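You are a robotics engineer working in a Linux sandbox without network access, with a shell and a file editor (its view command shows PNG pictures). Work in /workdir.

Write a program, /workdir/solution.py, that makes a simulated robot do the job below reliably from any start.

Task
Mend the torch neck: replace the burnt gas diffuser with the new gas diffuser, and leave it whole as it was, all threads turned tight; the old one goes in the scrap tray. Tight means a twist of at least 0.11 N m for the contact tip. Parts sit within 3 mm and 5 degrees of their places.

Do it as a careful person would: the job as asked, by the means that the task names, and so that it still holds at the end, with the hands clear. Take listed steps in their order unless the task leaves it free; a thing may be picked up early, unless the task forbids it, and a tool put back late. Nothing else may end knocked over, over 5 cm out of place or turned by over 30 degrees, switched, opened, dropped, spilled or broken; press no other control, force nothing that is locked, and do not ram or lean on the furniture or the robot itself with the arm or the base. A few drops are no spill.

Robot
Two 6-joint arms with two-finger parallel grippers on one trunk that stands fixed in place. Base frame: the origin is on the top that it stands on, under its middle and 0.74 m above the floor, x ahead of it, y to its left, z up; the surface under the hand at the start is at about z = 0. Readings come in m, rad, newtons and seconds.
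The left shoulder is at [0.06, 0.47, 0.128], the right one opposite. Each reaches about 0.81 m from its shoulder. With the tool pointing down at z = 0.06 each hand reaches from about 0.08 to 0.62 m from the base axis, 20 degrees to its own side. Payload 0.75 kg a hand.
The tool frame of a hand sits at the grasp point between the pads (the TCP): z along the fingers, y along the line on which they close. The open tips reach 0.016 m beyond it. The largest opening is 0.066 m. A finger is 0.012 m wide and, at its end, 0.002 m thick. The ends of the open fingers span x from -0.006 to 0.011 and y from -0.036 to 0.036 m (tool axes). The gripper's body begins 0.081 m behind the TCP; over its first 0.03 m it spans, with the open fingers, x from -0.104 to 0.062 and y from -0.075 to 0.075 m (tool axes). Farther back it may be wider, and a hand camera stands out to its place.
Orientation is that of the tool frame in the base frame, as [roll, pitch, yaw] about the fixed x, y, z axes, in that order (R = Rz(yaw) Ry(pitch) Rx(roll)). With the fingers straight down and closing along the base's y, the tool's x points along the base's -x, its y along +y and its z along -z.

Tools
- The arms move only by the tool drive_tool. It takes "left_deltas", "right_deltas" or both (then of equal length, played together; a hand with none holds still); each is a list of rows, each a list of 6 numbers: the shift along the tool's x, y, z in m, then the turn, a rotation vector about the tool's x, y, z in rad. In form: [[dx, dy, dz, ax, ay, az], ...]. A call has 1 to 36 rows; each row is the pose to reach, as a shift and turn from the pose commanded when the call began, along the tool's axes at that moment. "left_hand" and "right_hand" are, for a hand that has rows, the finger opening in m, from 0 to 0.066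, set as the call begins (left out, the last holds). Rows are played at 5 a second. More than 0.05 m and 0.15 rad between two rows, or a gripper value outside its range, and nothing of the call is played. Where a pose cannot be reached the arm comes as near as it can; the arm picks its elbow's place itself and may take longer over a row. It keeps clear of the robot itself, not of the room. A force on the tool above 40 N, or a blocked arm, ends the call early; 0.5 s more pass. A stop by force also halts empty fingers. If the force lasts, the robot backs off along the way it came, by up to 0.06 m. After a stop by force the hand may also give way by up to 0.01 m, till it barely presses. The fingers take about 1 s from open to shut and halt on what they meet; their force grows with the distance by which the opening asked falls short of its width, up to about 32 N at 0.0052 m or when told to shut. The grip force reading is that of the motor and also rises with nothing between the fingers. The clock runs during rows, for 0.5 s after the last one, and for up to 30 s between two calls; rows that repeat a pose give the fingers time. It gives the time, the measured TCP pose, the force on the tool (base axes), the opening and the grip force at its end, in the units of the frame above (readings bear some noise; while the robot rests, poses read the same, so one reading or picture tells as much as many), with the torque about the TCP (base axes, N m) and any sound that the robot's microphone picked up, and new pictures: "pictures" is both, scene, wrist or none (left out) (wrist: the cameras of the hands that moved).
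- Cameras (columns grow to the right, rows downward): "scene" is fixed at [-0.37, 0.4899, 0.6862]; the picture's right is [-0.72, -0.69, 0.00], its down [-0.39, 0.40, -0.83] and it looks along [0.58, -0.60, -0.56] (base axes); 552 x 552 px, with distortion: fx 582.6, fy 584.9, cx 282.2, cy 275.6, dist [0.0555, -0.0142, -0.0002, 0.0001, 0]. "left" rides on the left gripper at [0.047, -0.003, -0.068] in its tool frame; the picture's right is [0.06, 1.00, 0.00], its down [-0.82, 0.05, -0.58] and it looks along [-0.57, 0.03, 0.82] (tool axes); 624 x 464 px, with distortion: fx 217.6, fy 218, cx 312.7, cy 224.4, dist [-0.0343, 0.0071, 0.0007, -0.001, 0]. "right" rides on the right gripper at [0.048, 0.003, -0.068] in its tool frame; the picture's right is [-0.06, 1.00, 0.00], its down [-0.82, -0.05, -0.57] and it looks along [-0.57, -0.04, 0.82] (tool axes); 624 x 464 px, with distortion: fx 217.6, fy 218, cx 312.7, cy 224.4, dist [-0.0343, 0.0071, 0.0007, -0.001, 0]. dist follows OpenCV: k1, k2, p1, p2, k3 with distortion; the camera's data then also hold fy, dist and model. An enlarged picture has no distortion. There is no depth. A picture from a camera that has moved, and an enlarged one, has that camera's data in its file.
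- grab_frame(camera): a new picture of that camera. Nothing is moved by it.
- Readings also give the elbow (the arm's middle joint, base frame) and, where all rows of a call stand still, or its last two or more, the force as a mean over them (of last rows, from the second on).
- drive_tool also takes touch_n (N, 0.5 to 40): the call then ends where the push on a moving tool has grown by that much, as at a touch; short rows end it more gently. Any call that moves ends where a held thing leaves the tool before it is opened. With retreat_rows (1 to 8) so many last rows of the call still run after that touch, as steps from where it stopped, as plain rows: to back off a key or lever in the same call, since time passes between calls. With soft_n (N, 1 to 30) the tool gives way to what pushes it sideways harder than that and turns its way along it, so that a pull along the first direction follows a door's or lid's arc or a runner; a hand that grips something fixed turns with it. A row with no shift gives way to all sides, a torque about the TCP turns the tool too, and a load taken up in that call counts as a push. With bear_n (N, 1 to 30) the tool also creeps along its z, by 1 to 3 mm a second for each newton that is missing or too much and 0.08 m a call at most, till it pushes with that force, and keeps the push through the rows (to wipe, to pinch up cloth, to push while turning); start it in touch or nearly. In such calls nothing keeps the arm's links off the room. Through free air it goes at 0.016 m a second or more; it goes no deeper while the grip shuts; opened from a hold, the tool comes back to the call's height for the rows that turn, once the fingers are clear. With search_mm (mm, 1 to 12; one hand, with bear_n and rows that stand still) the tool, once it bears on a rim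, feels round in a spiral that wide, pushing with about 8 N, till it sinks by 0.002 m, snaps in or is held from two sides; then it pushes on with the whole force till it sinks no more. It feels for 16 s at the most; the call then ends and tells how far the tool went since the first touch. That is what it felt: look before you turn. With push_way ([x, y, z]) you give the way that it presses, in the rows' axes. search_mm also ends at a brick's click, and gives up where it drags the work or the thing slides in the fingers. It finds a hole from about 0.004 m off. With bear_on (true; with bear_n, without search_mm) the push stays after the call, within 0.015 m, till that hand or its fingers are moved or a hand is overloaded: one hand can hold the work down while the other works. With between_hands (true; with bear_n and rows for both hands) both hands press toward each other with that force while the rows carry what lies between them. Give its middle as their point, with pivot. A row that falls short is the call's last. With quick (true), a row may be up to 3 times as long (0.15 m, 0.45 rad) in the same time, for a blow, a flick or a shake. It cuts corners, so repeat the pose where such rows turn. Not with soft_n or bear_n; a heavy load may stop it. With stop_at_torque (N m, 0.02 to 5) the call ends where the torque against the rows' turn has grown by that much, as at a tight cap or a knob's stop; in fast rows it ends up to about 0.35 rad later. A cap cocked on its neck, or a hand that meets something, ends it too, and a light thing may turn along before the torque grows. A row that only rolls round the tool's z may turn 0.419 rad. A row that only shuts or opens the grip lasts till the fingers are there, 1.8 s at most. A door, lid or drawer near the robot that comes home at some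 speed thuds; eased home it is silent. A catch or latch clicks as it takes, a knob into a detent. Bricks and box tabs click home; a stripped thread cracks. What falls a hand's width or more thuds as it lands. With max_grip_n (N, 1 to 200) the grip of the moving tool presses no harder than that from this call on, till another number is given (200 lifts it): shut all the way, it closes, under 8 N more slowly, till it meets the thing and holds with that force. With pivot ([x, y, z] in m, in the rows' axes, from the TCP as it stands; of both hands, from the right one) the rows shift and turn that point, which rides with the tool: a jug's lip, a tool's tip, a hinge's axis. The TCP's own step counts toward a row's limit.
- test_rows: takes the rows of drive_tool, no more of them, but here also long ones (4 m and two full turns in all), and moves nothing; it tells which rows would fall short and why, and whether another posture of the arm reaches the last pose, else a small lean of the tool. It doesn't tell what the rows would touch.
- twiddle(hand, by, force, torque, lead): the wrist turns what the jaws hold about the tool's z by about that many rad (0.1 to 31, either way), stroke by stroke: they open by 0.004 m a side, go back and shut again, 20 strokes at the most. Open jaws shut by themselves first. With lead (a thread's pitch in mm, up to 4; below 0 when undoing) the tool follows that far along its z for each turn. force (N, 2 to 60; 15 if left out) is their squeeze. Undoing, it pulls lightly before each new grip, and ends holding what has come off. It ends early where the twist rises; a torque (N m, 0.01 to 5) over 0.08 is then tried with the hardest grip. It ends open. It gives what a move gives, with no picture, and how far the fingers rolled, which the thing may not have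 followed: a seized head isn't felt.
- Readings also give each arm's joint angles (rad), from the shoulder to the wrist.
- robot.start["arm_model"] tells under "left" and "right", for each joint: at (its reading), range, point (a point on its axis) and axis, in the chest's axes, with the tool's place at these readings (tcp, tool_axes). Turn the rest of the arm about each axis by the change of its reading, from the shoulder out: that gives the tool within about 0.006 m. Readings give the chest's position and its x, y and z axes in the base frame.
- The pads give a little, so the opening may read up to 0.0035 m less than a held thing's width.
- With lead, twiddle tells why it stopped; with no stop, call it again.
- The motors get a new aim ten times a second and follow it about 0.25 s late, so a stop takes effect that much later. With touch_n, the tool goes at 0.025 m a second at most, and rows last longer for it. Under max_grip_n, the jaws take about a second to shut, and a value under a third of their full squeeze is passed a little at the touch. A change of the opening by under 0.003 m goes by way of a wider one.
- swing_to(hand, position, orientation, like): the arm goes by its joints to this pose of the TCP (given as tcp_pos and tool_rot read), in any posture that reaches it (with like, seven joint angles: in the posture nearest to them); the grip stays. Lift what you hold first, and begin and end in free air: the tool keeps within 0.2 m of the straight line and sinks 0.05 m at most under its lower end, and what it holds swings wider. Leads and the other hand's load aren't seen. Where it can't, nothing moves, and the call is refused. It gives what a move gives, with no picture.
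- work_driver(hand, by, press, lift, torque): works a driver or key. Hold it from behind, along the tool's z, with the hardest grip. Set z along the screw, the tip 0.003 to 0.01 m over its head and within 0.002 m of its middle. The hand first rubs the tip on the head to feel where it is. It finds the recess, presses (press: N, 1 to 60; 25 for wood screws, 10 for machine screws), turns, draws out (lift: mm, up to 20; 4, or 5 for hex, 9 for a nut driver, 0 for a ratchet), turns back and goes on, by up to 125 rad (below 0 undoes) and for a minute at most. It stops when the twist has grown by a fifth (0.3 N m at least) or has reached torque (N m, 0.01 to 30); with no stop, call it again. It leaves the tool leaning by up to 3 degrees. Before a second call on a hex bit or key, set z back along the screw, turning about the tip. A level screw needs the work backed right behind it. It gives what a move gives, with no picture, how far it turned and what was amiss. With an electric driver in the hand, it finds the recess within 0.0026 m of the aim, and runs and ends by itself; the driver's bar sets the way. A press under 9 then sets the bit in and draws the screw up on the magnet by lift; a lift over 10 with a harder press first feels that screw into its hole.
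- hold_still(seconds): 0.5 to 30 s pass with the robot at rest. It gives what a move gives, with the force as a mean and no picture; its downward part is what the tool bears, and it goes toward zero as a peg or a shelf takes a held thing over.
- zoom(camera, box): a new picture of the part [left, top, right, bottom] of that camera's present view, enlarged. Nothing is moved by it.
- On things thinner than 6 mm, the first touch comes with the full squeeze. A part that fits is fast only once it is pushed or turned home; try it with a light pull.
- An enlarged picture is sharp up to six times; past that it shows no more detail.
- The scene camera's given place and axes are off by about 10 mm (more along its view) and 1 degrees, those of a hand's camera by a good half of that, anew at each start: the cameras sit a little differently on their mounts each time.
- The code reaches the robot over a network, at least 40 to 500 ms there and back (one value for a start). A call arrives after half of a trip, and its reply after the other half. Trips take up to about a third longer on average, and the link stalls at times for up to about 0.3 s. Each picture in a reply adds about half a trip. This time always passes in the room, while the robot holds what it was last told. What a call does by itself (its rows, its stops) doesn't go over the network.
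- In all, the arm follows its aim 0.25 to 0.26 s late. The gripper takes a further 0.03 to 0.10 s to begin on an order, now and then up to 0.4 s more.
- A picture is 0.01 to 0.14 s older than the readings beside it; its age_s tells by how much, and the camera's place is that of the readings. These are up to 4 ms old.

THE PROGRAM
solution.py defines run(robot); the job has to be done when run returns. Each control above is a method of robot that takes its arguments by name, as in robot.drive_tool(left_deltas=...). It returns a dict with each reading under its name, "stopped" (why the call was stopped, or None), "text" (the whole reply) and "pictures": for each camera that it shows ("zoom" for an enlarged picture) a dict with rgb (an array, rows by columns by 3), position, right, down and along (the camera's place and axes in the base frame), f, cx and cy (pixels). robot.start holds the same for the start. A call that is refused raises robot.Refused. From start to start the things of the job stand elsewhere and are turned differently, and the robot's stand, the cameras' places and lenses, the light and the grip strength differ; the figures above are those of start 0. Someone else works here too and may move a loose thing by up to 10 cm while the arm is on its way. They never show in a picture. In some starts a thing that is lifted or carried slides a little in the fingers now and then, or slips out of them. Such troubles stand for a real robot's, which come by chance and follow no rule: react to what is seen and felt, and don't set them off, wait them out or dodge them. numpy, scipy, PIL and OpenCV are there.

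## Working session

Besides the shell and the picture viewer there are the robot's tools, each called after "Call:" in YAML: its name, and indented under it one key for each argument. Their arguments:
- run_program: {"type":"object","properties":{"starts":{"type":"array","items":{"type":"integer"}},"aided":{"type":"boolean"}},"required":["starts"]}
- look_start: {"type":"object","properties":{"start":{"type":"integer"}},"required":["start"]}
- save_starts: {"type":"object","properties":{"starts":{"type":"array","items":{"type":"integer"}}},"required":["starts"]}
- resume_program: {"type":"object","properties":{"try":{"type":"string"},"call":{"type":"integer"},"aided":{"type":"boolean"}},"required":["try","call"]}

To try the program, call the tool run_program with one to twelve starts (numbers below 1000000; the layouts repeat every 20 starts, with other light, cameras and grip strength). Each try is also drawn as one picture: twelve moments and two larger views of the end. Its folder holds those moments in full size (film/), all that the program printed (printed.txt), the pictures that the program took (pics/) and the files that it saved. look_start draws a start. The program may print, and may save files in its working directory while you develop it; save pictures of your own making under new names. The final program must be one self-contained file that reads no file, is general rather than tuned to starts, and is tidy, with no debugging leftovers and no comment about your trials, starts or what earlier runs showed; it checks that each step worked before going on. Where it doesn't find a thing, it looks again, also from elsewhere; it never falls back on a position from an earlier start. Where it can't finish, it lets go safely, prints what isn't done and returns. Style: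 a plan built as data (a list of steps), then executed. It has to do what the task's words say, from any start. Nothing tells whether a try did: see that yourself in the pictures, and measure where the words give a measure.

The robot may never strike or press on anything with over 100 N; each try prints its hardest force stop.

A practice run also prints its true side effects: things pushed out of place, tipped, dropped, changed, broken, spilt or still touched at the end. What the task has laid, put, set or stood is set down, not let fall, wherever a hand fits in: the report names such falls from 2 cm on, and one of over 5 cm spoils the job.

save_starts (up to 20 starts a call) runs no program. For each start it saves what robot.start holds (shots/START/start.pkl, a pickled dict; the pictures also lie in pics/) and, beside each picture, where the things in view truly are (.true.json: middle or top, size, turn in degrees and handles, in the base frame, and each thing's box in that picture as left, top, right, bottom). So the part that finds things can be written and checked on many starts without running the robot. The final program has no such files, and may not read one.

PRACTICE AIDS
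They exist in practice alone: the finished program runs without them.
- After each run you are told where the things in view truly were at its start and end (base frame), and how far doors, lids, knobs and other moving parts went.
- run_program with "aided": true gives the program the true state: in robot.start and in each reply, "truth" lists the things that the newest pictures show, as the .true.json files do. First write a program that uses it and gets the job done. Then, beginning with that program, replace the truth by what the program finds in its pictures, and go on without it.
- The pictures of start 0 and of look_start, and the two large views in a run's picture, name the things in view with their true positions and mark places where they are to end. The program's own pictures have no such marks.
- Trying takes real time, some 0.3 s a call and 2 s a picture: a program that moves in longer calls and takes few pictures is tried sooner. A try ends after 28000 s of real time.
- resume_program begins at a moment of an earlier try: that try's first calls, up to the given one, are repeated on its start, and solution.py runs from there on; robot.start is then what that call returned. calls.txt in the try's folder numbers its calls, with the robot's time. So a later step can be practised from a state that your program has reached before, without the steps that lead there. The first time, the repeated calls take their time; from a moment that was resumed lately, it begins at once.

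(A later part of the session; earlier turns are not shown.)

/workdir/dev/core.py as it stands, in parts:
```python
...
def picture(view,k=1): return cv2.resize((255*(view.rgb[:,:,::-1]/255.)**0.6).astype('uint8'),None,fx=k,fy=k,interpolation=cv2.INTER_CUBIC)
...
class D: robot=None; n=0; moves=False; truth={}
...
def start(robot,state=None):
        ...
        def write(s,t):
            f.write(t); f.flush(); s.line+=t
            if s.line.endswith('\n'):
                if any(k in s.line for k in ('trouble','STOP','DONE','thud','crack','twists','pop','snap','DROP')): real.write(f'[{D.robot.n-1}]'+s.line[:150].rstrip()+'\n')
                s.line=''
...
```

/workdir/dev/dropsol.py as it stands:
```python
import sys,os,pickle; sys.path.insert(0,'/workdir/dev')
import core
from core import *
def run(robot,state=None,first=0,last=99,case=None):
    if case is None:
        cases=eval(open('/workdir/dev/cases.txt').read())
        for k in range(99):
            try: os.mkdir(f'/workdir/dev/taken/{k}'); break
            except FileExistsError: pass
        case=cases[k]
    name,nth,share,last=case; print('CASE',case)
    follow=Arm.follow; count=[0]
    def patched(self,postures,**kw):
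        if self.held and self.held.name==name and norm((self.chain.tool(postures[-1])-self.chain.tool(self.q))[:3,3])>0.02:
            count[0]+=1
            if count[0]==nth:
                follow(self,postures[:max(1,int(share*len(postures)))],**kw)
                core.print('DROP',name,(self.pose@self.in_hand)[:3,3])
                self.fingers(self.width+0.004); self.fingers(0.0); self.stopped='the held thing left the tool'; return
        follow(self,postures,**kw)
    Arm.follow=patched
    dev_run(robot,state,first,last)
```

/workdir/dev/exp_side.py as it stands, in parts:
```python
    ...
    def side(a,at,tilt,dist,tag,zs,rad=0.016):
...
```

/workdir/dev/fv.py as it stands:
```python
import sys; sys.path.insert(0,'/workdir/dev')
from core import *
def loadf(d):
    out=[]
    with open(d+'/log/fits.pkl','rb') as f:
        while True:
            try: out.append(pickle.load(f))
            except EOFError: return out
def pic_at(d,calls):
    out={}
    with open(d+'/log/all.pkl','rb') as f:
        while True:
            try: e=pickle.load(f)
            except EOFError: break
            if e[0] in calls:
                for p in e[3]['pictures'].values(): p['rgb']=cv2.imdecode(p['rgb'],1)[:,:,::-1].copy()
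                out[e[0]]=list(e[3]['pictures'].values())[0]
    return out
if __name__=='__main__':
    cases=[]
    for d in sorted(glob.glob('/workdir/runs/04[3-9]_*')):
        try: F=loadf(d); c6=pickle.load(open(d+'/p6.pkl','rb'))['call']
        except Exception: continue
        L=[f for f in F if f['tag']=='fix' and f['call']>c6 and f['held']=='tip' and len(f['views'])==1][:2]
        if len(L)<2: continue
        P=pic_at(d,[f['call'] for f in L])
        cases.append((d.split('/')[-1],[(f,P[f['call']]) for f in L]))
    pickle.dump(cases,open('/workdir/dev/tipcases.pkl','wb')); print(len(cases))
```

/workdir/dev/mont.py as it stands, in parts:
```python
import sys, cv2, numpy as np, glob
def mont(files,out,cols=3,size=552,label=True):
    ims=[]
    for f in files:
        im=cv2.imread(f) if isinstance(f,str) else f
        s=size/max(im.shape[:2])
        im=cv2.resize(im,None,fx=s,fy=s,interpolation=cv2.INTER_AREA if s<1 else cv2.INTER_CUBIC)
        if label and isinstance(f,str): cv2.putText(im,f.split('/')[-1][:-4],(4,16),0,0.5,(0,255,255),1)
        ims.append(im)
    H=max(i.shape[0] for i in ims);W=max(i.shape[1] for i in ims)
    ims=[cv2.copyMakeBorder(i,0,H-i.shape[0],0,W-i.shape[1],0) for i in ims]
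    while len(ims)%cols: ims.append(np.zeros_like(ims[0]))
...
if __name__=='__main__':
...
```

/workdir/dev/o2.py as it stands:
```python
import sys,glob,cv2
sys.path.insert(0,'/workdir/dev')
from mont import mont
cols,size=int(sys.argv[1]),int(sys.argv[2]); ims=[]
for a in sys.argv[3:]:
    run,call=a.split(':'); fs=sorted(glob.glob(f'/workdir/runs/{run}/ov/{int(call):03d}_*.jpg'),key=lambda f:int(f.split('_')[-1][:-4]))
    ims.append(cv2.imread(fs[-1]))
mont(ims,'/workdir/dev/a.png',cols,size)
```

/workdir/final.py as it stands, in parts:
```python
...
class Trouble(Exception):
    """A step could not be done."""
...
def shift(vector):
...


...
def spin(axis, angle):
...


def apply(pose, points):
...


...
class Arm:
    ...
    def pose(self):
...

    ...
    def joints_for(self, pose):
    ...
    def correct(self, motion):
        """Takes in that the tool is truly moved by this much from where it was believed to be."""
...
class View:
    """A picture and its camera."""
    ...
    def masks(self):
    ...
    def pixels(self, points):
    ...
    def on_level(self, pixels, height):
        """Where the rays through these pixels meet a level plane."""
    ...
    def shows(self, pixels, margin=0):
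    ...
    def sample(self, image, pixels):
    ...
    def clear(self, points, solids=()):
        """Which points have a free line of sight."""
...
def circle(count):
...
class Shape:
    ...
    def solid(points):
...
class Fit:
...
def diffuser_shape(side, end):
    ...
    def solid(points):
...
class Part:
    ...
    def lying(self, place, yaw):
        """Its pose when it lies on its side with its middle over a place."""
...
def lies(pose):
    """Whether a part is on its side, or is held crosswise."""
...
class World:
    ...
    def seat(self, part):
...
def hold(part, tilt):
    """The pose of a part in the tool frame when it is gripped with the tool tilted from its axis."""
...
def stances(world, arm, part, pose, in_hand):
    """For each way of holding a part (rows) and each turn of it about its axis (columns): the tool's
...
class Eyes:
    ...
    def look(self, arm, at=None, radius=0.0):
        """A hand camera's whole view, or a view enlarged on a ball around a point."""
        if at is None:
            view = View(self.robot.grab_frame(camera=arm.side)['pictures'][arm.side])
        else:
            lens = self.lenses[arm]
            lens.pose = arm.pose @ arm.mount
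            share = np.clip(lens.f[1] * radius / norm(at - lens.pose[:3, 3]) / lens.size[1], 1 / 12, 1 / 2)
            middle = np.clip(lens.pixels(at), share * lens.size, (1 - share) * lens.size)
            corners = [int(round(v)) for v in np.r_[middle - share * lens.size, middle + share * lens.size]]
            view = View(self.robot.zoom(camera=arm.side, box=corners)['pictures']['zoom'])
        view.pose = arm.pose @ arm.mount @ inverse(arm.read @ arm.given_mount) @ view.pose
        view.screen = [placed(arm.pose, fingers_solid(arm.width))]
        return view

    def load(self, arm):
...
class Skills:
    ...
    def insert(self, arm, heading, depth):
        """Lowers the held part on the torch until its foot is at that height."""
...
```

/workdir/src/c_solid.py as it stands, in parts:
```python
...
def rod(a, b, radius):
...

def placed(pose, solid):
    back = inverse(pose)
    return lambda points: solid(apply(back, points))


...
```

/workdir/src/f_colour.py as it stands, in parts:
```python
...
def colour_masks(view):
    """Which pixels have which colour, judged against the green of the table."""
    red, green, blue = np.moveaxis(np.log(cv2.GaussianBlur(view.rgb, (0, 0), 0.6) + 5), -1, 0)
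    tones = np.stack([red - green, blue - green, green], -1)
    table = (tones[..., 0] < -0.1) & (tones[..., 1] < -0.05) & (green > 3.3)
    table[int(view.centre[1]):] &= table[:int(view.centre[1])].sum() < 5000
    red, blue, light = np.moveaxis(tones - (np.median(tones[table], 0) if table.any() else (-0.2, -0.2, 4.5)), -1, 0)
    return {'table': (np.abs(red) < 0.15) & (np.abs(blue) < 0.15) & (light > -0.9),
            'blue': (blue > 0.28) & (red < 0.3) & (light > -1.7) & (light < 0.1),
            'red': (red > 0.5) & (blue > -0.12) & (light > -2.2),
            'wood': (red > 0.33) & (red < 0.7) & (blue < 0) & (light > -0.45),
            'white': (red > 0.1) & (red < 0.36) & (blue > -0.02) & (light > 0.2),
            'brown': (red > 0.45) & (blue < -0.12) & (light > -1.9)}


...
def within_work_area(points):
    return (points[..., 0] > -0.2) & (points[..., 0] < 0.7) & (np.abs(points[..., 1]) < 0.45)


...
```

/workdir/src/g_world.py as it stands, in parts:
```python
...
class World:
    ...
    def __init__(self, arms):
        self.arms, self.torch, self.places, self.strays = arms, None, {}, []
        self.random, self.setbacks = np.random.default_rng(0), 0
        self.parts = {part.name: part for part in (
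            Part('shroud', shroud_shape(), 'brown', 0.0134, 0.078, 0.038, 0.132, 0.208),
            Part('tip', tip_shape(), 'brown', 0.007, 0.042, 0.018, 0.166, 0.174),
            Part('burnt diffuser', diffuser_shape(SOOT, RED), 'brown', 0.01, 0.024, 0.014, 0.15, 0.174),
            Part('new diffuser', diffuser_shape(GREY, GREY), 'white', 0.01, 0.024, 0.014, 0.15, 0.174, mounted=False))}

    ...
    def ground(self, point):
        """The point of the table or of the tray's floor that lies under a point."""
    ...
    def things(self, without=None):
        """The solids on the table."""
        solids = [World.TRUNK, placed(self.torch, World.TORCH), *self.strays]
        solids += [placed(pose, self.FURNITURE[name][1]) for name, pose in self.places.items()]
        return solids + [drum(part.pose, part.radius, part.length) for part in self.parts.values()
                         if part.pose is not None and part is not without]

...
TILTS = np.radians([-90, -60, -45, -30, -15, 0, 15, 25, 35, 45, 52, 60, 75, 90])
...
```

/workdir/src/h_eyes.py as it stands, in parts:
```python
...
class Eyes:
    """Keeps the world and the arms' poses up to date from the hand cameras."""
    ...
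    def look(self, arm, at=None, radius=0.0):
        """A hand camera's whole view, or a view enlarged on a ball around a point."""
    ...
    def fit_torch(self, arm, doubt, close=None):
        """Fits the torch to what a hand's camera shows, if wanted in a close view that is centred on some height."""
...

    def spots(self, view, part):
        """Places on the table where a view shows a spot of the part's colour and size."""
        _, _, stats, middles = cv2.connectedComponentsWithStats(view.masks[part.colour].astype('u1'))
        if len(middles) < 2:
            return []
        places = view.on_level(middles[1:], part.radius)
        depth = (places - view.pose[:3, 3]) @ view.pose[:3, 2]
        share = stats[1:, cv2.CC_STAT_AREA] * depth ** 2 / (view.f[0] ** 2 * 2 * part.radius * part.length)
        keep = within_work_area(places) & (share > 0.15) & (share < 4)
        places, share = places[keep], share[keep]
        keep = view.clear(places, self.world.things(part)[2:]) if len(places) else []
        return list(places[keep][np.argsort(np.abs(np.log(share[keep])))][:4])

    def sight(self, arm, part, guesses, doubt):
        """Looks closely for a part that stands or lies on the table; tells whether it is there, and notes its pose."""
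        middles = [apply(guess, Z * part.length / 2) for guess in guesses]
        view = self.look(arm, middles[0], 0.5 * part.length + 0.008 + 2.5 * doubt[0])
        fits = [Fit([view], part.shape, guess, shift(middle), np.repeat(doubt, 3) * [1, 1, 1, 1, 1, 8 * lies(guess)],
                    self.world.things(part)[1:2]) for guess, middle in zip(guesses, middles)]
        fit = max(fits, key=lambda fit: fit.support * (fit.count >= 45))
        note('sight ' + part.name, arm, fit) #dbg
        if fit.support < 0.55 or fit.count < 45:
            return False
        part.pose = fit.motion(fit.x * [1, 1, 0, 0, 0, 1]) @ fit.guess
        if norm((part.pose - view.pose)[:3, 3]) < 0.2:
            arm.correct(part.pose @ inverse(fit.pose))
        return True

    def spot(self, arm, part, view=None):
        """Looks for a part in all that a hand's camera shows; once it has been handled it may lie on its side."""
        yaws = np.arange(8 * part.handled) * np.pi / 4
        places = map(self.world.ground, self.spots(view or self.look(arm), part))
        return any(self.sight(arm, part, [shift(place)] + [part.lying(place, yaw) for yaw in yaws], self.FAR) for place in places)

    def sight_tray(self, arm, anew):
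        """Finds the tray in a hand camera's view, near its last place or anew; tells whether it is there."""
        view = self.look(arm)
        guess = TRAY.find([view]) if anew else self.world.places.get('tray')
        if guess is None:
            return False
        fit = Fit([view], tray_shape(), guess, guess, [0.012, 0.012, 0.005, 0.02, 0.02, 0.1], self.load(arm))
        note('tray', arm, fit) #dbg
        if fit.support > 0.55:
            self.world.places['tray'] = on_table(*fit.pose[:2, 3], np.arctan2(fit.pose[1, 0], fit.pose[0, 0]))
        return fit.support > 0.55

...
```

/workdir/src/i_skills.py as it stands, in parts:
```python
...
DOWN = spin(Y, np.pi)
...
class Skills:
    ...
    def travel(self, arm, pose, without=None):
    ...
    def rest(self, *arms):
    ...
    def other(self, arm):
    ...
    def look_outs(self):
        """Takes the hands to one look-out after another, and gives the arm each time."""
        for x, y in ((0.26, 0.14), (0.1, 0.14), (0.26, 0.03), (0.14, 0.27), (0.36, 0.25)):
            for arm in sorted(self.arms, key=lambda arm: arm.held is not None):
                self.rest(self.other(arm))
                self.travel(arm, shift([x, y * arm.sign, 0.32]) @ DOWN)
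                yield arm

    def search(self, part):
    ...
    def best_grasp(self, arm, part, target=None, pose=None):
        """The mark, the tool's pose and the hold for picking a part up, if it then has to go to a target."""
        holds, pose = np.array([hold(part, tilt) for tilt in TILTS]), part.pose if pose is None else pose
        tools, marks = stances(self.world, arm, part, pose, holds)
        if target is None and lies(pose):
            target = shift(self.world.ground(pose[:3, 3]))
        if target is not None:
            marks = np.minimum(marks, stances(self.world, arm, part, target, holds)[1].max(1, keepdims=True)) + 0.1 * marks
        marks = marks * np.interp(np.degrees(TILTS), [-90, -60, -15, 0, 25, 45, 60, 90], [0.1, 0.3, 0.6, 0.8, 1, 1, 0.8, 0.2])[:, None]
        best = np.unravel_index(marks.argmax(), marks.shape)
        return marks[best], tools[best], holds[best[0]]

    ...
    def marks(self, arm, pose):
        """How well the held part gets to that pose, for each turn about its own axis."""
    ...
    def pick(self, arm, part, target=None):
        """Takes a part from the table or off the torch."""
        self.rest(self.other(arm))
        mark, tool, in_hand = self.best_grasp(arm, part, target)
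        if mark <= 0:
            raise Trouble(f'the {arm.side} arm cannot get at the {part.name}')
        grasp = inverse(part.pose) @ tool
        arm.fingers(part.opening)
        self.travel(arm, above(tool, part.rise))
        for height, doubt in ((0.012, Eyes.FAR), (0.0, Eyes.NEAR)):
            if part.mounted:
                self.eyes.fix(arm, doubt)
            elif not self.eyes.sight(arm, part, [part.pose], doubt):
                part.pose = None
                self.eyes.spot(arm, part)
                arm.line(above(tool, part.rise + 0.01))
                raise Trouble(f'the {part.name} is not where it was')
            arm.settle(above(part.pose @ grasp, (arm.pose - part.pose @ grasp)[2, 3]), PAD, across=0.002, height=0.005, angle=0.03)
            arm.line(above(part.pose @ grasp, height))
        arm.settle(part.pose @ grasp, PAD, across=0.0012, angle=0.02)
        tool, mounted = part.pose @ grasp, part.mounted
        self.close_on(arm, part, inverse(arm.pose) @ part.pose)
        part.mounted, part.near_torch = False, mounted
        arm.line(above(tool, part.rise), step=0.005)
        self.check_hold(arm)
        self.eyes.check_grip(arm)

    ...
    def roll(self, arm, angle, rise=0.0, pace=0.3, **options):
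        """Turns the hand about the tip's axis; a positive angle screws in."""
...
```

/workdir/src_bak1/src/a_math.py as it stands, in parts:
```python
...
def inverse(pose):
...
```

```bash
cd /workdir/dev; cat > off.py <<'E'
import sys; sys.path.insert(0,'/workdir/dev')
from fv import *
import tempfile
def job_at(run,i):
    d=f'/workdir/runs/{run}'; os.chdir(tempfile.mkdtemp())
    class R:
        class Refused(Exception): pass
    job=start(R(),f'{d}/p{i}.pkl'); return job,loadf(d)
if __name__=='__main__':
  for run,i,name in (('056_start37',8,'burnt diffuser'),('056_start4',8,'burnt diffuser'),('056_start5',2,'new diffuser'),('056_start7',6,'tip')):
    job,F=job_at(run,i); w=job.world; part=w.parts[name]
    f=[f for f in F if f['tag']=='sight '+name and f['support']>0.55][-1]
    g=f['guess']; part.pose=f['pose'].copy(); part.mounted=False
    mid=apply(f['pose'],Z*part.length/2); ax=f['pose'][:3,2]
    part.pose=part.lying(mid*[1,1,0],np.arctan2(ax[1],ax[0])) if lies(f['pose']) else shift(mid*[1,1,0])
    print(run,name,mid,ax,f['support'],{k:np.round(np.r_[v[:2,3],np.degrees(np.arctan2(v[1,0],v[0,0]))],3).tolist() for k,v in w.places.items()})
    holds=np.array([hold(part,t) for t in TILTS]); print('   tilt ',np.degrees(TILTS))
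    for arm in job.arms:
        print(arm.side[0],'pick',np.round(stances(w,arm,part,part.pose,holds)[1].max(1),2))
        print('  tgt ',np.round(stances(w,arm,part,w.seat(part) if name=='tip' else shift(mid*[1,1,0]),holds)[1].max(1),2))
E
python off.py; sed -n '/DROP/,/== 6/p' ../runs/056_start6/dbg.txt | cut -c1-110 | head -20;  sed -n '/== 6/,$p' ../runs/056_start6/dbg.txt | cut -c1-110 | head -50
```

```text
056_start37 burnt diffuser [ 0.678 -0.101  0.007] [ 0.342  0.94  -0.011] 0.6140926699255944 {'tray': [0.112, 0.164, -123.305], 'leaflet': [0.479, 0.091, -102.811], 'block': [0.232, -0.195, 84.498]}
   tilt  [-90. -60. -45. -30. -15.   0.  15.  25.  35.  45.  52.  60.  75.  90.]
l pick [-1.   -1.   -1.   -1.   -1.18 -1.45 -1.22 -1.04 -1.   -1.   -1.   -1.   -1.   -1.  ]
  tgt  [-1.36 -1.   -1.   -1.   -1.   -1.   -1.   -1.   -1.   -1.   -1.   -1.   -1.11 -1.33]
r pick [-0.94 -0.94 -0.94 -0.94 -1.24 -2.06 -1.25 -1.01 -0.94 -0.94 -0.94 -0.94 -0.94 -0.94]
  tgt  [-0.09 -0.51 -0.94 -0.94 -0.94 -0.94 -0.94 -0.94 -0.94 -0.12 -0.94 -0.94 -0.46 -0.01]
056_start4 burnt diffuser [0.176 0.187 0.005] [-0.002 -0.007  1.   ] 0.7942339925473317 {'tray': [0.077, 0.177, -130.351], 'leaflet': [0.479, -0.03, -95.174], 'block': [0.064, -0.103, -62.757]}
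   tilt  [-90. -60. -45. -30. -15.   0.  15.  25.  35.  45.  52.  60.  75.  90.]
l pick [-0.06 -1.24 -0.3  -0.25 -0.1  -0.11 -0.19 -0.34 -0.07 -0.13 -0.14 -0.15 -0.18 -0.01]
  tgt  [-0.06 -1.24 -0.3  -0.25 -0.1  -0.11 -0.19 -0.34 -0.07 -0.13 -0.14 -0.15 -0.18 -0.01]
r pick [-0.14 -0.38 -0.15 -0.73 -0.95 -0.95 -0.95 -0.95 -0.22 -0.01 -0.41 -0.41 -0.03 -0.05]
  tgt  [-0.14 -0.38 -0.15 -0.73 -0.95 -0.95 -0.95 -0.95 -0.22 -0.01 -0.41 -0.41 -0.03 -0.05]
056_start5 new diffuser [ 0.054 -0.27   0.008] [-0.39   0.921  0.005] 0.7795448692752758 {'tray': [0.073, 0.185, -99.837], 'leaflet': [0.328, 0.032, -104.916], 'block': [0.063, -0.325, -97.472]}
   tilt  [-90. -60. -45. -30. -15.   0.  15.  25.  35.  45.  52.  60.  75.  90.]
l pick [-1.09 -0.26 -0.26 -0.22 -0.01 -0.31 -0.04 -0.13 -0.02 -0.2  -0.02 -0.39 -1.09 -1.09]
  tgt  [-0.1  -0.04 -0.38 -1.09 -1.09 -1.09 -1.09 -1.09 -1.09 -0.59 -0.87 -0.03 -0.06 -0.02]
r pick [-0.02 -0.12 -0.02 -0.08 -0.01 -0.35 -0.01 -0.   -0.12  0.09  0.16  0.17  0.17 -0.18]
  tgt  [-0.38 -0.2   0.25  0.39  0.29 -0.53 -0.15 -0.15 -0.05 -0.03 -0.01 -0.03 -0.2  -0.38]
056_start7 tip [0.31  0.214 0.001] [-0.21   0.978  0.006] 0.7033517746218246 {'tray': [0.151, 0.282, 80.478], 'leaflet': [0.466, 0.076, -77.591], 'block': [0.218, -0.118, -82.524]}
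   tilt  [-90. -60. -45. -30. -15.   0.  15.  25.  35.  45.  52.  60.  75.  90.]
l pick [-0.41 -0.27 -0.07 -0.17 -0.8  -0.14 -0.05 -0.02 -0.05 -0.08 -0.11 -0.26 -0.05 -0.39]
  tgt  [-0.34 -0.42 -0.27 -0.28 -0.03 -0.58 -0.2  -0.31 -0.07 -0.26 -0.42 -0.42 -0.69 -0.46]
r pick [-1.08 -1.08 -1.08 -1.08 -1.52 -2.33 -1.49 -1.19 -1.08 -1.08 -1.08 -1.08 -1.08 -1.08]
  tgt  [ 0.66  0.86  0.86  0.87  0.85 -1.08  0.99  0.99  0.99  0.94  0.87  0.84  0.82  0.68]
DROP tip [ 0.18  -0.015  0.206]
  trouble: the tip has slipped out of the fingers
  [123] fix l sup 0.63/427 x -6.4 3.5 2.7 -0.3 1.4 -0.0
  [125] fix l sup 0.63/510 x -1.8 3.4 8.9 -1.3 -0.1 -2.1
  [127] fix l sup 0.65/300 x -4.1 3.7 6.9 -0.1 0.9 0.3
  [128] on torch tip l sup 0.89/119 x 0.1 -0.2 4.7 0.1 -0.0 5.5
  [135] fix r sup 0.80/586 x -0.9 0.9 0.0 0.5 0.5 -0.0
  [136] on torch tip r sup 0.88/121 x -0.1 0.2 -0.2 0.0 0.0 0.8
  [138] fix r sup 0.83/243 x -0.9 0.4 -0.0 0.1 0.6 -0.0
  [140] fix r sup 0.83/242 x -0.1 -0.2 0.3 -0.0 0.1 0.1
   pulled [ 0.007 -1.003  4.34 ] 0.0126 [ -6.  -19.6  -8.6] None
  [146] grip r sup 0.81/93 x 1.5 0.3 -1.1 -0.4 -0.1 0.1
  [147] fix r sup 0.72/117 x -0.4 0.2 -0.2 0.1 0.2 -0.0
   foot [ -1.     -2.517 181.044] [ -5.1 -18.3  -9.7]
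== 4 take the burnt diffuser off (call 148, cpu 14)
  [155] fix l sup 0.82/331 x 0.4 -0.0 0.5 -0.3 -0.0 0.0
  [157] fix l sup 0.84/141 x 0.5 0.8 -0.2 -0.0 0.0 -0.1
  [161] grip l sup 0.76/80 x 0.1 -1.3 1.1 -0.0 -0.1 0.0
  [163] tray l sup 0.90/64 x -10.0 8.4 -3.1 -0.2 -0.3 -0.1
  [165] tray l sup 0.94/53 x -3.1 9.6 4.7 0.5 0.3 -0.6
== 6 screw the contact tip in tight (call 235, cpu 21)
  [240] grip r sup 0.79/90 x 0.2 0.3 -0.0 0.2 0.1 0.0
  [242] fix r sup 0.72/373 x -0.2 0.3 -0.3 -0.0 0.3 0.1
  [245] grip r sup 0.77/90 x -0.2 0.0 0.2 0.0 0.0 0.0
  [246] fix r sup 0.68/113 x 0.1 -0.1 0.0 -0.0 -0.2 -0.0
   foot [  0.173   0.453 182.111] [ 6.9 23.2  6.9]
  [255] grip r sup 0.76/90 x -0.3 0.1 -0.6 0.4 -0.3 -0.1
  [256] fix r sup 0.85/85 x -0.3 -0.2 0.3 -0.2 0.4 0.1
   foot [ -0.234  -0.113 170.368] [ 5.5 20.3 10.7]
   turn 1.5707963267948966 0.08 None 0.0126
   pulled [0.106 0.116 0.054] 0.0126 [ -5.  -14.3 -10.1] None
  [265] fix r sup 0.76/546 x -0.7 0.8 0.4 0.2 0.6 -0.2
  [266] on torch tip r sup 0.85/119 x 0.1 -0.1 -0.1 0.0 0.0 -0.3
  [268] fix r sup 0.83/267 x 0.2 0.8 -0.0 0.6 0.2 -0.0
  [270] fix r sup 0.84/267 x -0.3 0.2 0.2 -0.0 0.1 0.0
   turn 4.1887902047863905 0.08 None 0.0126
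   turned 4.1862900207930895 tip at 0.16973910060712202
   turn 4.1887902047863905 0.08 None 0.0126
   turned 4.185733575643285 tip at 0.16890637537083533
   turn 4.1887902047863905 0.08 None 0.0126
   turned 4.18456011652839 tip at 0.16807388358682196
   turn 4.1887902047863905 0.08 None 0.0126
   turned 4.180952935797216 tip at 0.1672421094286136
   turn 4.1887902047863905 0.08 None 0.0126
   turned 4.18301952704689 tip at 0.1664099241351393
   turn 4.1887902047863905 0.08 stopped in row 24 (right hand): the torque grew by the amount asked; the comma
  [325] fix r sup 0.84/252 x -0.6 0.7 -0.1 0.3 0.7 0.1
  [326] on torch tip r sup 0.82/102 x -0.1 0.1 -0.1 -0.0 -0.0 0.3
   turned 2.756966698256135 tip at 0.16572921236995616
   twists 0.16 14 33.3
   all [0.    0.036 0.045 0.055 0.078 0.101 0.138 0.149 0.15  0.156 0.15  0.14  0.144 0.159] friction 0.059
  [398] fix r sup 0.83/232 x -0.2 1.1 -0.3 0.6 0.3 -0.1
  [399] on torch tip r sup 0.89/95 x 0.1 -0.1 -0.2 0.0 -0.0 1.5
   turned 0.33808724911354116 tip at 0.16545000957444797
   twists 0.2 3 33.8
   all [0.    0.145 0.202] friction 0.059
  [417] fix r sup 0.76/243 x 0.1 -0.2 -0.1 0.0 0.1 -0.0
  [418] on torch tip r sup 0.84/102 x 0.1 -0.1 -0.1 -0.0 0.0 3.8
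   turned 0.08182986954978122 tip at 0.16534169462765363
DONE 420 cpu 27
```

```bash
cd /workdir/dev; for s in 37 4 7; do echo "-- $s"; grep "sight\|trouble\|DROP" ../runs/056_start$s/dbg.txt | sed -n '/DROP/,$p' | cut -c1-90 | uniq | head -32; done
```

```text
-- 37
DROP burnt diffuser [0.137 0.093 0.193]
  trouble: the burnt diffuser has slipped out of the fingers
  [171] sight burnt diffuser r sup 0.62/99 x 3.1 9.5 1.7 -0.7 -0.2 -0.0
  [177] sight new diffuser r sup 0.89/101 x 0.1 -0.8 0.2 -0.2 -0.1 -0.0
  [179] sight new diffuser r sup 0.86/101 x 0.7 -0.3 -0.4 -0.0 -0.0 0.0
  [350] sight shroud l sup 0.95/104 x 8.8 6.8 0.9 -0.2 -0.1 -0.0
  [354] sight shroud l sup 0.87/141 x -0.0 -0.9 0.6 0.3 -0.3 -0.0
  [397] sight burnt diffuser l sup 0.08/105 x 2.5 -5.8 2.5 0.0 -0.0 -0.0
  [399] sight burnt diffuser l sup 0.00/0 x 0.0 0.0 0.0 0.0 0.0 0.0
  trouble: the burnt diffuser is not where it was
  [432] sight burnt diffuser r sup 0.39/99 x 8.4 -0.3 -4.6 0.0 0.1 -33.4
  [438] sight burnt diffuser l sup 0.61/68 x -0.3 4.3 -3.0 -0.5 0.4 25.0
  trouble: the right arm cannot get at the burnt diffuser
-- 4
DROP burnt diffuser [0.188 0.053 0.194]
  trouble: the burnt diffuser has slipped out of the fingers
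  [154] sight burnt diffuser r sup 0.48/54 x -2.9 13.6 11.3 -0.2 0.4 0.0
  [155] sight burnt diffuser r sup 0.79/95 x 2.0 -6.1 -6.8 0.4 -0.1 0.0
  [161] sight new diffuser r sup 0.91/102 x -4.7 0.3 1.2 -0.0 0.3 -0.0
  [164] sight new diffuser r sup 0.89/103 x -1.2 -0.7 -0.1 -0.0 0.1 0.0
  [354] sight shroud r sup 0.90/151 x -2.8 4.9 3.3 -0.1 0.2 -0.0
  [357] sight shroud r sup 0.86/155 x -2.1 -0.6 -1.3 -0.0 0.5 0.0
  trouble: the left arm cannot get at the burnt diffuser
-- 7
DROP tip [0.321 0.2   0.217]
  trouble: the tip has slipped out of the fingers
  [187] sight burnt diffuser l sup 0.93/98 x -0.8 -1.9 0.8 0.1 -0.7 0.0
  [206] sight tip l sup 0.70/109 x 1.7 1.5 -5.5 0.4 0.0 -32.9
  [213] sight new diffuser r sup 0.00/103 x 0.0 0.0 0.0 0.0 0.0 0.0
  [215] sight new diffuser r sup 0.88/92 x -4.6 -20.2 7.1 0.2 -0.3 0.0
  trouble: the new diffuser is not where it was
  [224] sight new diffuser r sup 0.91/103 x 0.3 0.2 0.1 -0.1 -0.1 0.0
  [230] sight new diffuser r sup 0.81/99 x -0.8 0.5 -0.0 -0.0 0.1 0.0
  trouble: the left arm cannot get at the tip
```

```bash
cd /workdir/dev; python o2.py 3 480 056_start37:171 056_start37:432 056_start37:438 056_start4:154 056_start4:155 056_start7:206
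```

```text
(no output)
```

View /workdir/dev/a.png

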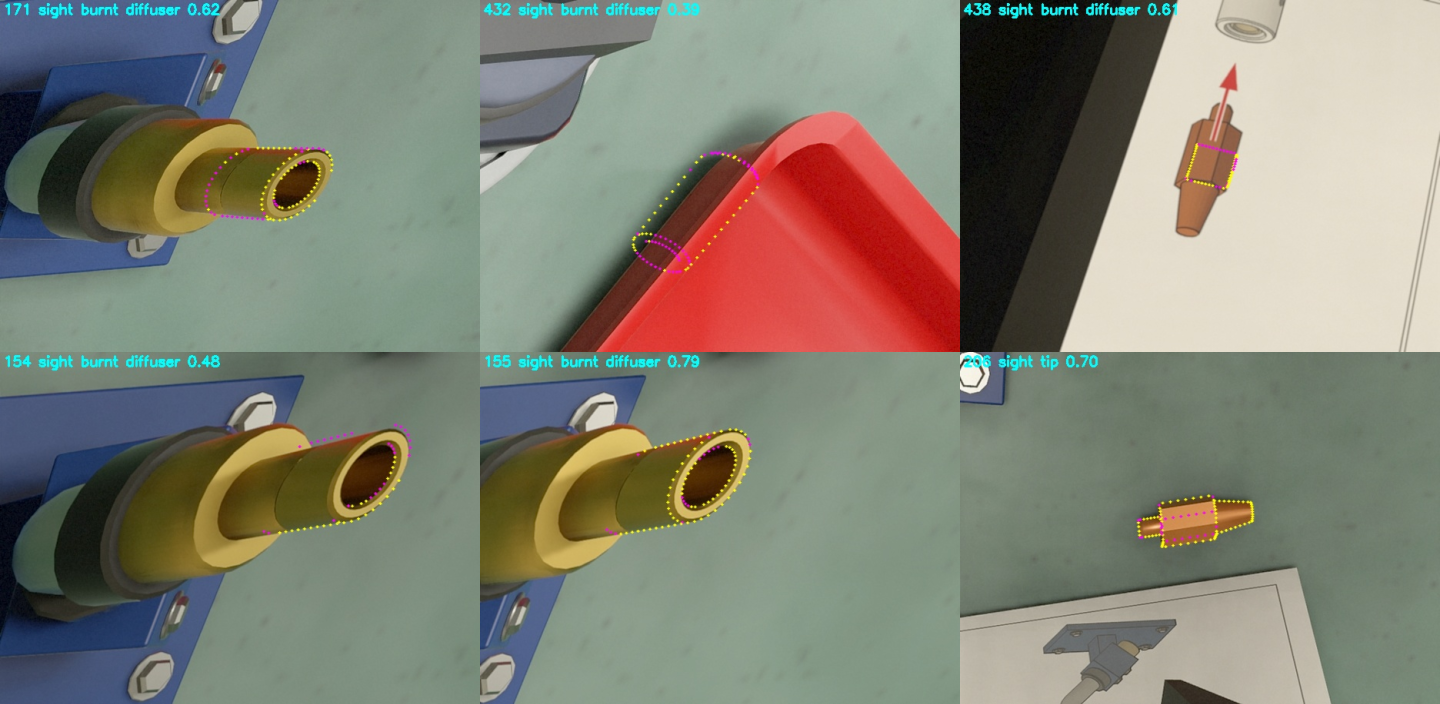

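```bash
cd /workdir/dev; cat > lo.py <<'E'
import sys; sys.path.insert(0,'/workdir/dev')
from fv import *
ims=[]
for run,c0,true in (('056_start37',153,(0.148,0.101,0.012)),('056_start4',138,(0.106,-0.1,0.01))):
    L=load(f'/workdir/runs/{run}'); n=0
    for e in L:
        if e[0]>c0 and e[1]=='grab_frame':
            v=View(list(e[3]['pictures'].values())[0])
            if v.pose[2,3]<0.37: continue
            u=v.pixels(np.array(true))
            if not v.shows(u): continue
            im=picture(v); m=v.masks['brown']; im2=im.copy(); im2[m]=(255,0,255)
            a=np.clip(u.astype(int)-60,0,v.size-120); crop=lambda i:cv2.resize(i[a[1]:a[1]+120,a[0]:a[0]+120],(360,360),interpolation=cv2.INTER_CUBIC)
            c=np.vstack([crop(im),crop(im2)]); cv2.putText(c,f'{run[4:]} {e[0]}',(4,18),0,0.6,(255,255,0),2); ims.append(c); n+=1
            if n==(4 if run[-1]=='7' else 1): break
cv2.imwrite('/workdir/dev/a.png',np.hstack(ims))
E
python lo.py
```

```text
(no output)
```

View /workdir/dev/a.png

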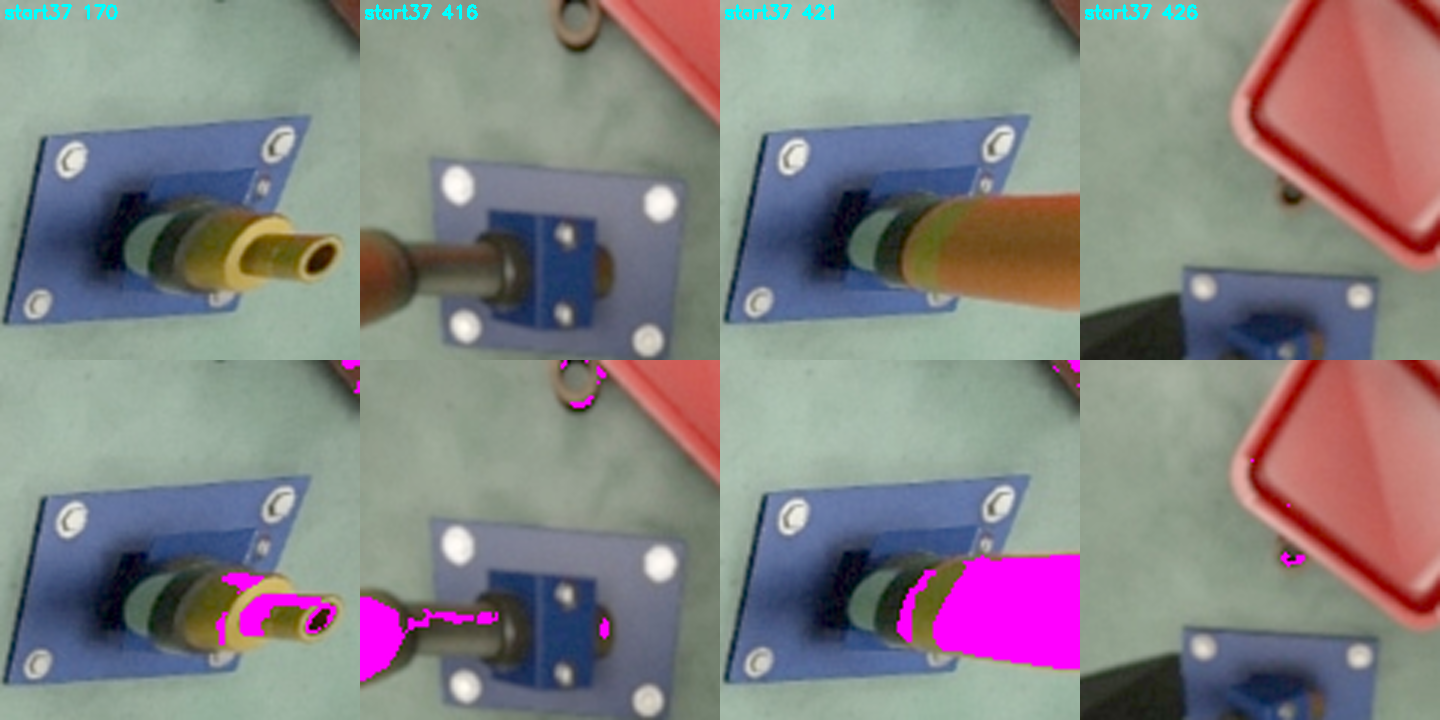

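```bash
cd /workdir/dev; cat > off2.py <<'E'
from off import *
for run,i,name,mid,yaws in (('056_start37',8,'burnt diffuser',(0.148,0.101,0),[None]),('056_start4',8,'burnt diffuser',(0.106,-0.1,0),[0,0.8,1.6,2.4]),('056_start7',6,'tip',(0.31,0.214,0),[1.78,0,3.14,4.7]),('056_start7',6,'tip',(0.2,0.15,0),[1.78,0,3.14,4.7])):
    job,F=job_at(run,i); w=job.world; part=w.parts[name]; part.mounted=False
    for arm in job.arms: arm.q=arm.joints_for(shift([0.27, 0.43 * arm.sign, 0.14]) @ spin(Z, -0.19 * arm.sign) @ DOWN); arm.held=None
    holds=np.array([hold(part,t) for t in TILTS]); print(run,name,'\n   tilt ',np.degrees(TILTS))
    arm=job.arms[mid[1]<0]
    for yaw in yaws:
        part.pose=shift(mid) if yaw is None else part.lying(np.array(mid),yaw)
        print(arm.side[0],'pick',np.round(stances(w,arm,part,part.pose,holds)[1].max(1),2))
    if name=='tip': print('  tgt ',np.round(stances(w,arm,part,w.seat(part),holds)[1].max(1),2))
E
python off2.py
```

```text
056_start37 burnt diffuser 
   tilt  [-90. -60. -45. -30. -15.   0.  15.  25.  35.  45.  52.  60.  75.  90.]
l pick [-0.45 -0.33 -0.11 -0.07 -0.77 -0.23 -0.25 -0.33 -0.12 -0.13 -0.33 -0.2  -0.04 -0.06]
056_start4 burnt diffuser 
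   tilt  [-90. -60. -45. -30. -15.   0.  15.  25.  35.  45.  52.  60.  75.  90.]
r pick [-0.01 -0.01 -0.05 -0.02 -0.11 -0.2  -0.   -0.13 -0.16 -0.15 -0.19 -0.4  -0.52 -0.42]
r pick [-0.18 -0.14 -0.43 -0.01 -0.45 -1.43 -0.45 -0.02 -0.21 -0.45 -0.22 -0.16 -0.56 -0.65]
r pick [-0.04 -0.04 -0.13 -0.47 -1.51 -2.46 -1.5  -0.8  -0.07 -0.15 -0.15 -0.22 -0.06 -0.05]
r pick [-0.26 -0.08 -0.24 -0.02 -0.08 -0.59 -0.1  -0.13 -0.47 -0.3  -0.14 -0.57 -0.4  -0.22]
056_start7 tip 
   tilt  [-90. -60. -45. -30. -15.   0.  15.  25.  35.  45.  52.  60.  75.  90.]
l pick [-0.42 -0.27 -0.08 -0.16 -0.81 -0.15 -0.04 -0.01 -0.04 -0.08 -0.1  -0.27 -0.05 -0.4 ]
l pick [ 0.08 -0.35 -0.14 -0.02 -0.09 -0.87 -0.03 -0.13 -0.32 -0.17 -0.08 -0.49 -0.79 -0.16]
l pick [-0.14 -0.08 -0.07 -0.03 -0.49 -0.07 -0.23 -0.06 -0.17 -0.21 -0.2  -0.05 -0.15 -0.11]
l pick [-0.05 -0.29 -0.07 -0.03 -0.05 -0.84 -0.   -0.08 -0.26 -0.1  -0.45 -0.36 -0.33 -0.03]
  tgt  [0.67 0.87 0.88 0.89 0.91 0.99 0.99 0.99 0.98 0.9  0.87 0.83 0.79 0.66]
056_start7 tip 
   tilt  [-90. -60. -45. -30. -15.   0.  15.  25.  35.  45.  52.  60.  75.  90.]
l pick [-0.17 -0.37 -0.14 -0.19 -0.02 -0.8  -0.05 -0.34 -0.16 -0.08 -0.34 -0.42 -0.32 -0.16]
l pick [-0.   -0.39 -0.04 -0.05 -0.1  -0.14 -0.14 -0.05 -0.13 -0.26 -0.39 -0.38 -0.19 -0.82]
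l pick [-0.82 -0.47 -0.14 -0.02 -0.56 -0.28 -0.17 -0.09 -0.02 -0.06 -0.06 -0.45 -0.1  -0.81]
l pick [-0.54 -0.09 -0.08 -0.09 -0.65 -1.53 -0.64 -0.   -0.13 -0.08 -0.07 -0.52 -0.21 -0.66]
  tgt  [0.67 0.87 0.88 0.89 0.91 0.99 0.99 0.99 0.98 0.9  0.87 0.83 0.79 0.66]
```

```bash
cd /workdir; python - <<'E'
def sub(f,a,b):
    t=open(f).read(); assert t.count(a)==1,(f,a,t.count(a)); open(f,'w').write(t.replace(a,b))
sub('src/f_colour.py','''            'brown': (red > 0.45) & (blue < -0.12) & (light > -1.9)}''','''            'brown': (red > 0.45) & (blue < -0.12) & (light > -1.9),
            'soot': (red > 0.22) & (red < 0.85) & (blue < 0.03) & (light < -0.35)}''')
sub('src/g_world.py',"diffuser_shape(SOOT, RED), 'brown'","diffuser_shape(SOOT, RED), 'soot'")
sub('src/g_world.py','''        """The solids on the table."""
        solids = [World.TRUNK, placed(self.torch, World.TORCH), *self.strays]
        solids += [placed(pose, self.FURNITURE[name][1]) for name, pose in self.places.items()]
''','''        """The solids on the table. After setbacks a hand may come closer to the tray and the block."""
        solids = [World.TRUNK, placed(self.torch, World.TORCH), *self.strays]
        solids += [placed(pose, self.FURNITURE[name][1], 0.003 * max(self.setbacks - 1, 0) * (name != 'leaflet'))
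                   for name, pose in self.places.items()]
''')
sub('src/c_solid.py','''def placed(pose, solid):
    back = inverse(pose)
    return lambda points: solid(apply(back, points))''','''def placed(pose, solid, shrunk=0.0):
    back = inverse(pose)
    return lambda points: solid(apply(back, points)) + shrunk''')
t=open('src/h_eyes.py').read()
a=t.index('    def spots(self'); b=t.index('    def sight(self')
t=t[:a]+'''    def spots(self, view, part):
        """Pixels where a view shows a spot of the part's colour and size on the table or in the tray."""
        _, _, stats, pixels = cv2.connectedComponentsWithStats(view.masks[part.colour].astype('u1'))
        places = view.on_level(pixels, part.radius)
        depth = (places - view.pose[:3, 3]) @ view.pose[:3, 2]
        share = stats[:, cv2.CC_STAT_AREA] * depth ** 2 / (view.f[0] ** 2 * 2 * part.radius * part.length)
        around = view.pixels(places[:, None] + circle(24) * (0.5 * part.length + 0.012))
        keep = (within_work_area(places) & (share > 0.15) & (share < 4)
                & (view.sample(view.masks['table'] | view.masks['red'], around).mean(1) > 0.25))
        neck = rod(apply(self.world.torch, 0.12 * Z), apply(self.world.torch, 0.19 * Z), 0.018)
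        keep[keep] = view.clear(places[keep], [neck] + self.world.things(part)[2:])
        return pixels[keep][np.argsort(np.abs(np.log(share[keep])))][:4]

'''+t[b:]
a=t.index('        yaws = np.arange(8'); b=t.index('    def sight_tray')
t=t[:a]+'''        view, ground = view or self.look(arm), self.world.ground
        for pixel in self.spots(view, part):
            standing, lying = (ground(view.on_level(pixel, height)[0]) for height in (part.length / 2, part.radius))
            guesses = [shift(standing)] + [part.lying(lying, k * np.pi / 4) for k in range(8 * part.handled)]
            if self.sight(arm, part, guesses, self.FAR):
                return True
        return False

'''+t[b:]
open('src/h_eyes.py','w').write(t)
sub('src/f_colour.py','(points[..., 0] < 0.7)','(points[..., 0] < 0.6)')
sub('src/i_skills.py','''        for x, y in ((0.26, 0.14), (0.1, 0.14), (0.26, 0.03), (0.14, 0.27), (0.36, 0.25)):
            for arm in sorted(self.arms, key=lambda arm: arm.held is not None):
                self.rest(self.other(arm))
                self.travel(arm, shift([x, y * arm.sign, 0.32]) @ DOWN)
                yield arm
''','''        for x, y in np.roll([(0.26, 0.14), (0.1, 0.14), (0.26, 0.03), (0.14, 0.27), (0.36, 0.25)], self.world.setbacks // 2, 0):
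            for arm in sorted(self.arms, key=lambda arm: arm.held is not None):
                self.rest(self.other(arm))
                self.travel(arm, shift([x, y * arm.sign, 0.32]) @ DOWN)
                fit = self.eyes.fit_torch(arm, Eyes.ASTRAY)
                if fit.support > 0.65:
                    arm.correct(self.world.torch @ inverse(fit.pose))
                yield arm
''')
sub('src/i_skills.py','''        if target is None and lies(pose):
            target = shift(self.world.ground(pose[:3, 3]))
''','''        if target is None and lies(pose):
            marks[np.abs(TILTS) > 1] *= 0.1     # held so, it could not be stood up
''')
sub('src/i_skills.py','''        if mark <= 0:
            raise Trouble(f'the {arm.side} arm cannot get at''','''        if mark <= 0:
            part.pose = part.pose if part.mounted else None
            raise Trouble(f'the {arm.side} arm cannot get at''')
E
cat > dev/sp.py <<'E'
# offline: spots() on survey views for the new diffuser vs. the pose finally found
from off import *
for d in sorted(sum((glob.glob(f'/workdir/runs/{a}*') for a in sys.argv[1:]),[])):
    job,F=job_at(d.split('/')[-1],1); w=job.world; part=w.parts['new diffuser']; true=part.pose
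    out=[]
    for v in job.eyes.overview:
        vars(v).pop('masks',None)
        px=job.eyes.spots(v,part)
        out.append([round(norm((v.on_level(p,0.012)[0]-true[:3,3])[:2])*1e3) for p in px] if true is not None else len(px))
    print(d[-7:],out,end=' | ')
E
cd dev; python sp.py 052 053 055
```

```text
start22 [[338, 256, 368], [255, 295], [8, 271], [4]] | start24 [[8, 214, 119, 219], [4, 118, 128], [5, 223, 213, 120], [3, 225]] | start25 [[], [333, 245], [20, 287, 301, 367], [4, 193, 213, 286]] | start28 [[166, 199, 81, 181], [499, 80, 164], [9, 158, 64, 165], [3, 62, 80]] | start29 [[9, 167, 193, 231], [11, 123, 192, 175], [9, 184, 251], [7]] | start30 [[114, 153, 8, 58], [4, 58, 117, 113], [143, 8, 114], [3, 56]] | start31 [[161, 162, 10, 69], [1, 67, 72, 159], [8, 278, 160, 236], [5]] | start32 [[3, 106, 56, 168], [7, 168, 141, 107], [264, 241, 8, 108], [368, 169]] | start33 [[346, 308, 303, 294], [], [265, 257, 163, 12], [2, 161]] | start34 [[170, 86, 198, 134], [5, 85, 134], [11, 184, 87, 171], [6]] | start35 [[9, 139, 161, 48], [4, 48, 94, 137], [11, 228], [7, 47]] | start36 [[196, 143, 282], [170, 141, 196], [10, 163, 114, 89], [1, 89, 143, 162]] | start37 [[8, 235, 143, 187], [141, 171], [7, 229, 199, 234], [5]] | start38 [[179, 105], [122, 103, 178], [10, 161, 227, 163], [2, 68, 160]] | start39 [[10, 128, 177], [5, 96, 155, 128], [], [4, 212]] | start40 [[72, 131, 155, 110], [109, 155, 72, 132], [4, 58, 72, 82], [7, 110]] | start41 [[9, 128, 157, 48], [4, 48, 103, 126], [10, 166, 204, 127], [5, 46]] | start42 [[338, 257, 369, 297], [255, 295], [4], [18]] | start43 [[41, 180, 182, 87], [42, 86, 92, 178], [33, 242, 180], [5, 67]] | start44 [[213, 219, 129, 10], [4, 117, 128], [5, 223, 213, 120], [2]] | start45 [[], [], [16, 287, 301, 193], [4, 192, 213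, 285]] | start46 [[191, 193, 97, 101], [2, 97, 100, 191], [10, 191, 99, 192], [6, 97]] | start47 [[3, 112, 99, 70], [7, 112, 205], [4, 247, 101, 111], [314]] | start48 [[166, 81, 198, 243], [496, 80, 164], [9, 158, 64, 216], [4, 63, 79]] | start37 [[8, 235, 143, 187], [118, 304, 140], [7, 229, 200, 234], [37, 289]] | start42 [[337, 366, 254, 292], [253, 291], [3], [12]] | start48 [[165, 81, 198, 242], [497, 80, 164], [9, 158, 165, 63], [4, 62, 79]] | 
```

```bash
cd /workdir; cat > dev/cases.txt <<'E'
[('burnt diffuser',1,1,9),('burnt diffuser',2,0.6,9),('new diffuser',2,0.3,5),('new diffuser',2,0.8,5),('tip',2,0.5,6),('tip',2,0.9,6),('tip',3,0.6,6),('shroud',4,1,9),('shroud',5,0.7,9),('burnt diffuser',2,0.3,9)]
E
rm -rf dev/taken; mkdir dev/taken; cp dev/dropsol.py solution.py
```

```text
(no output)
```

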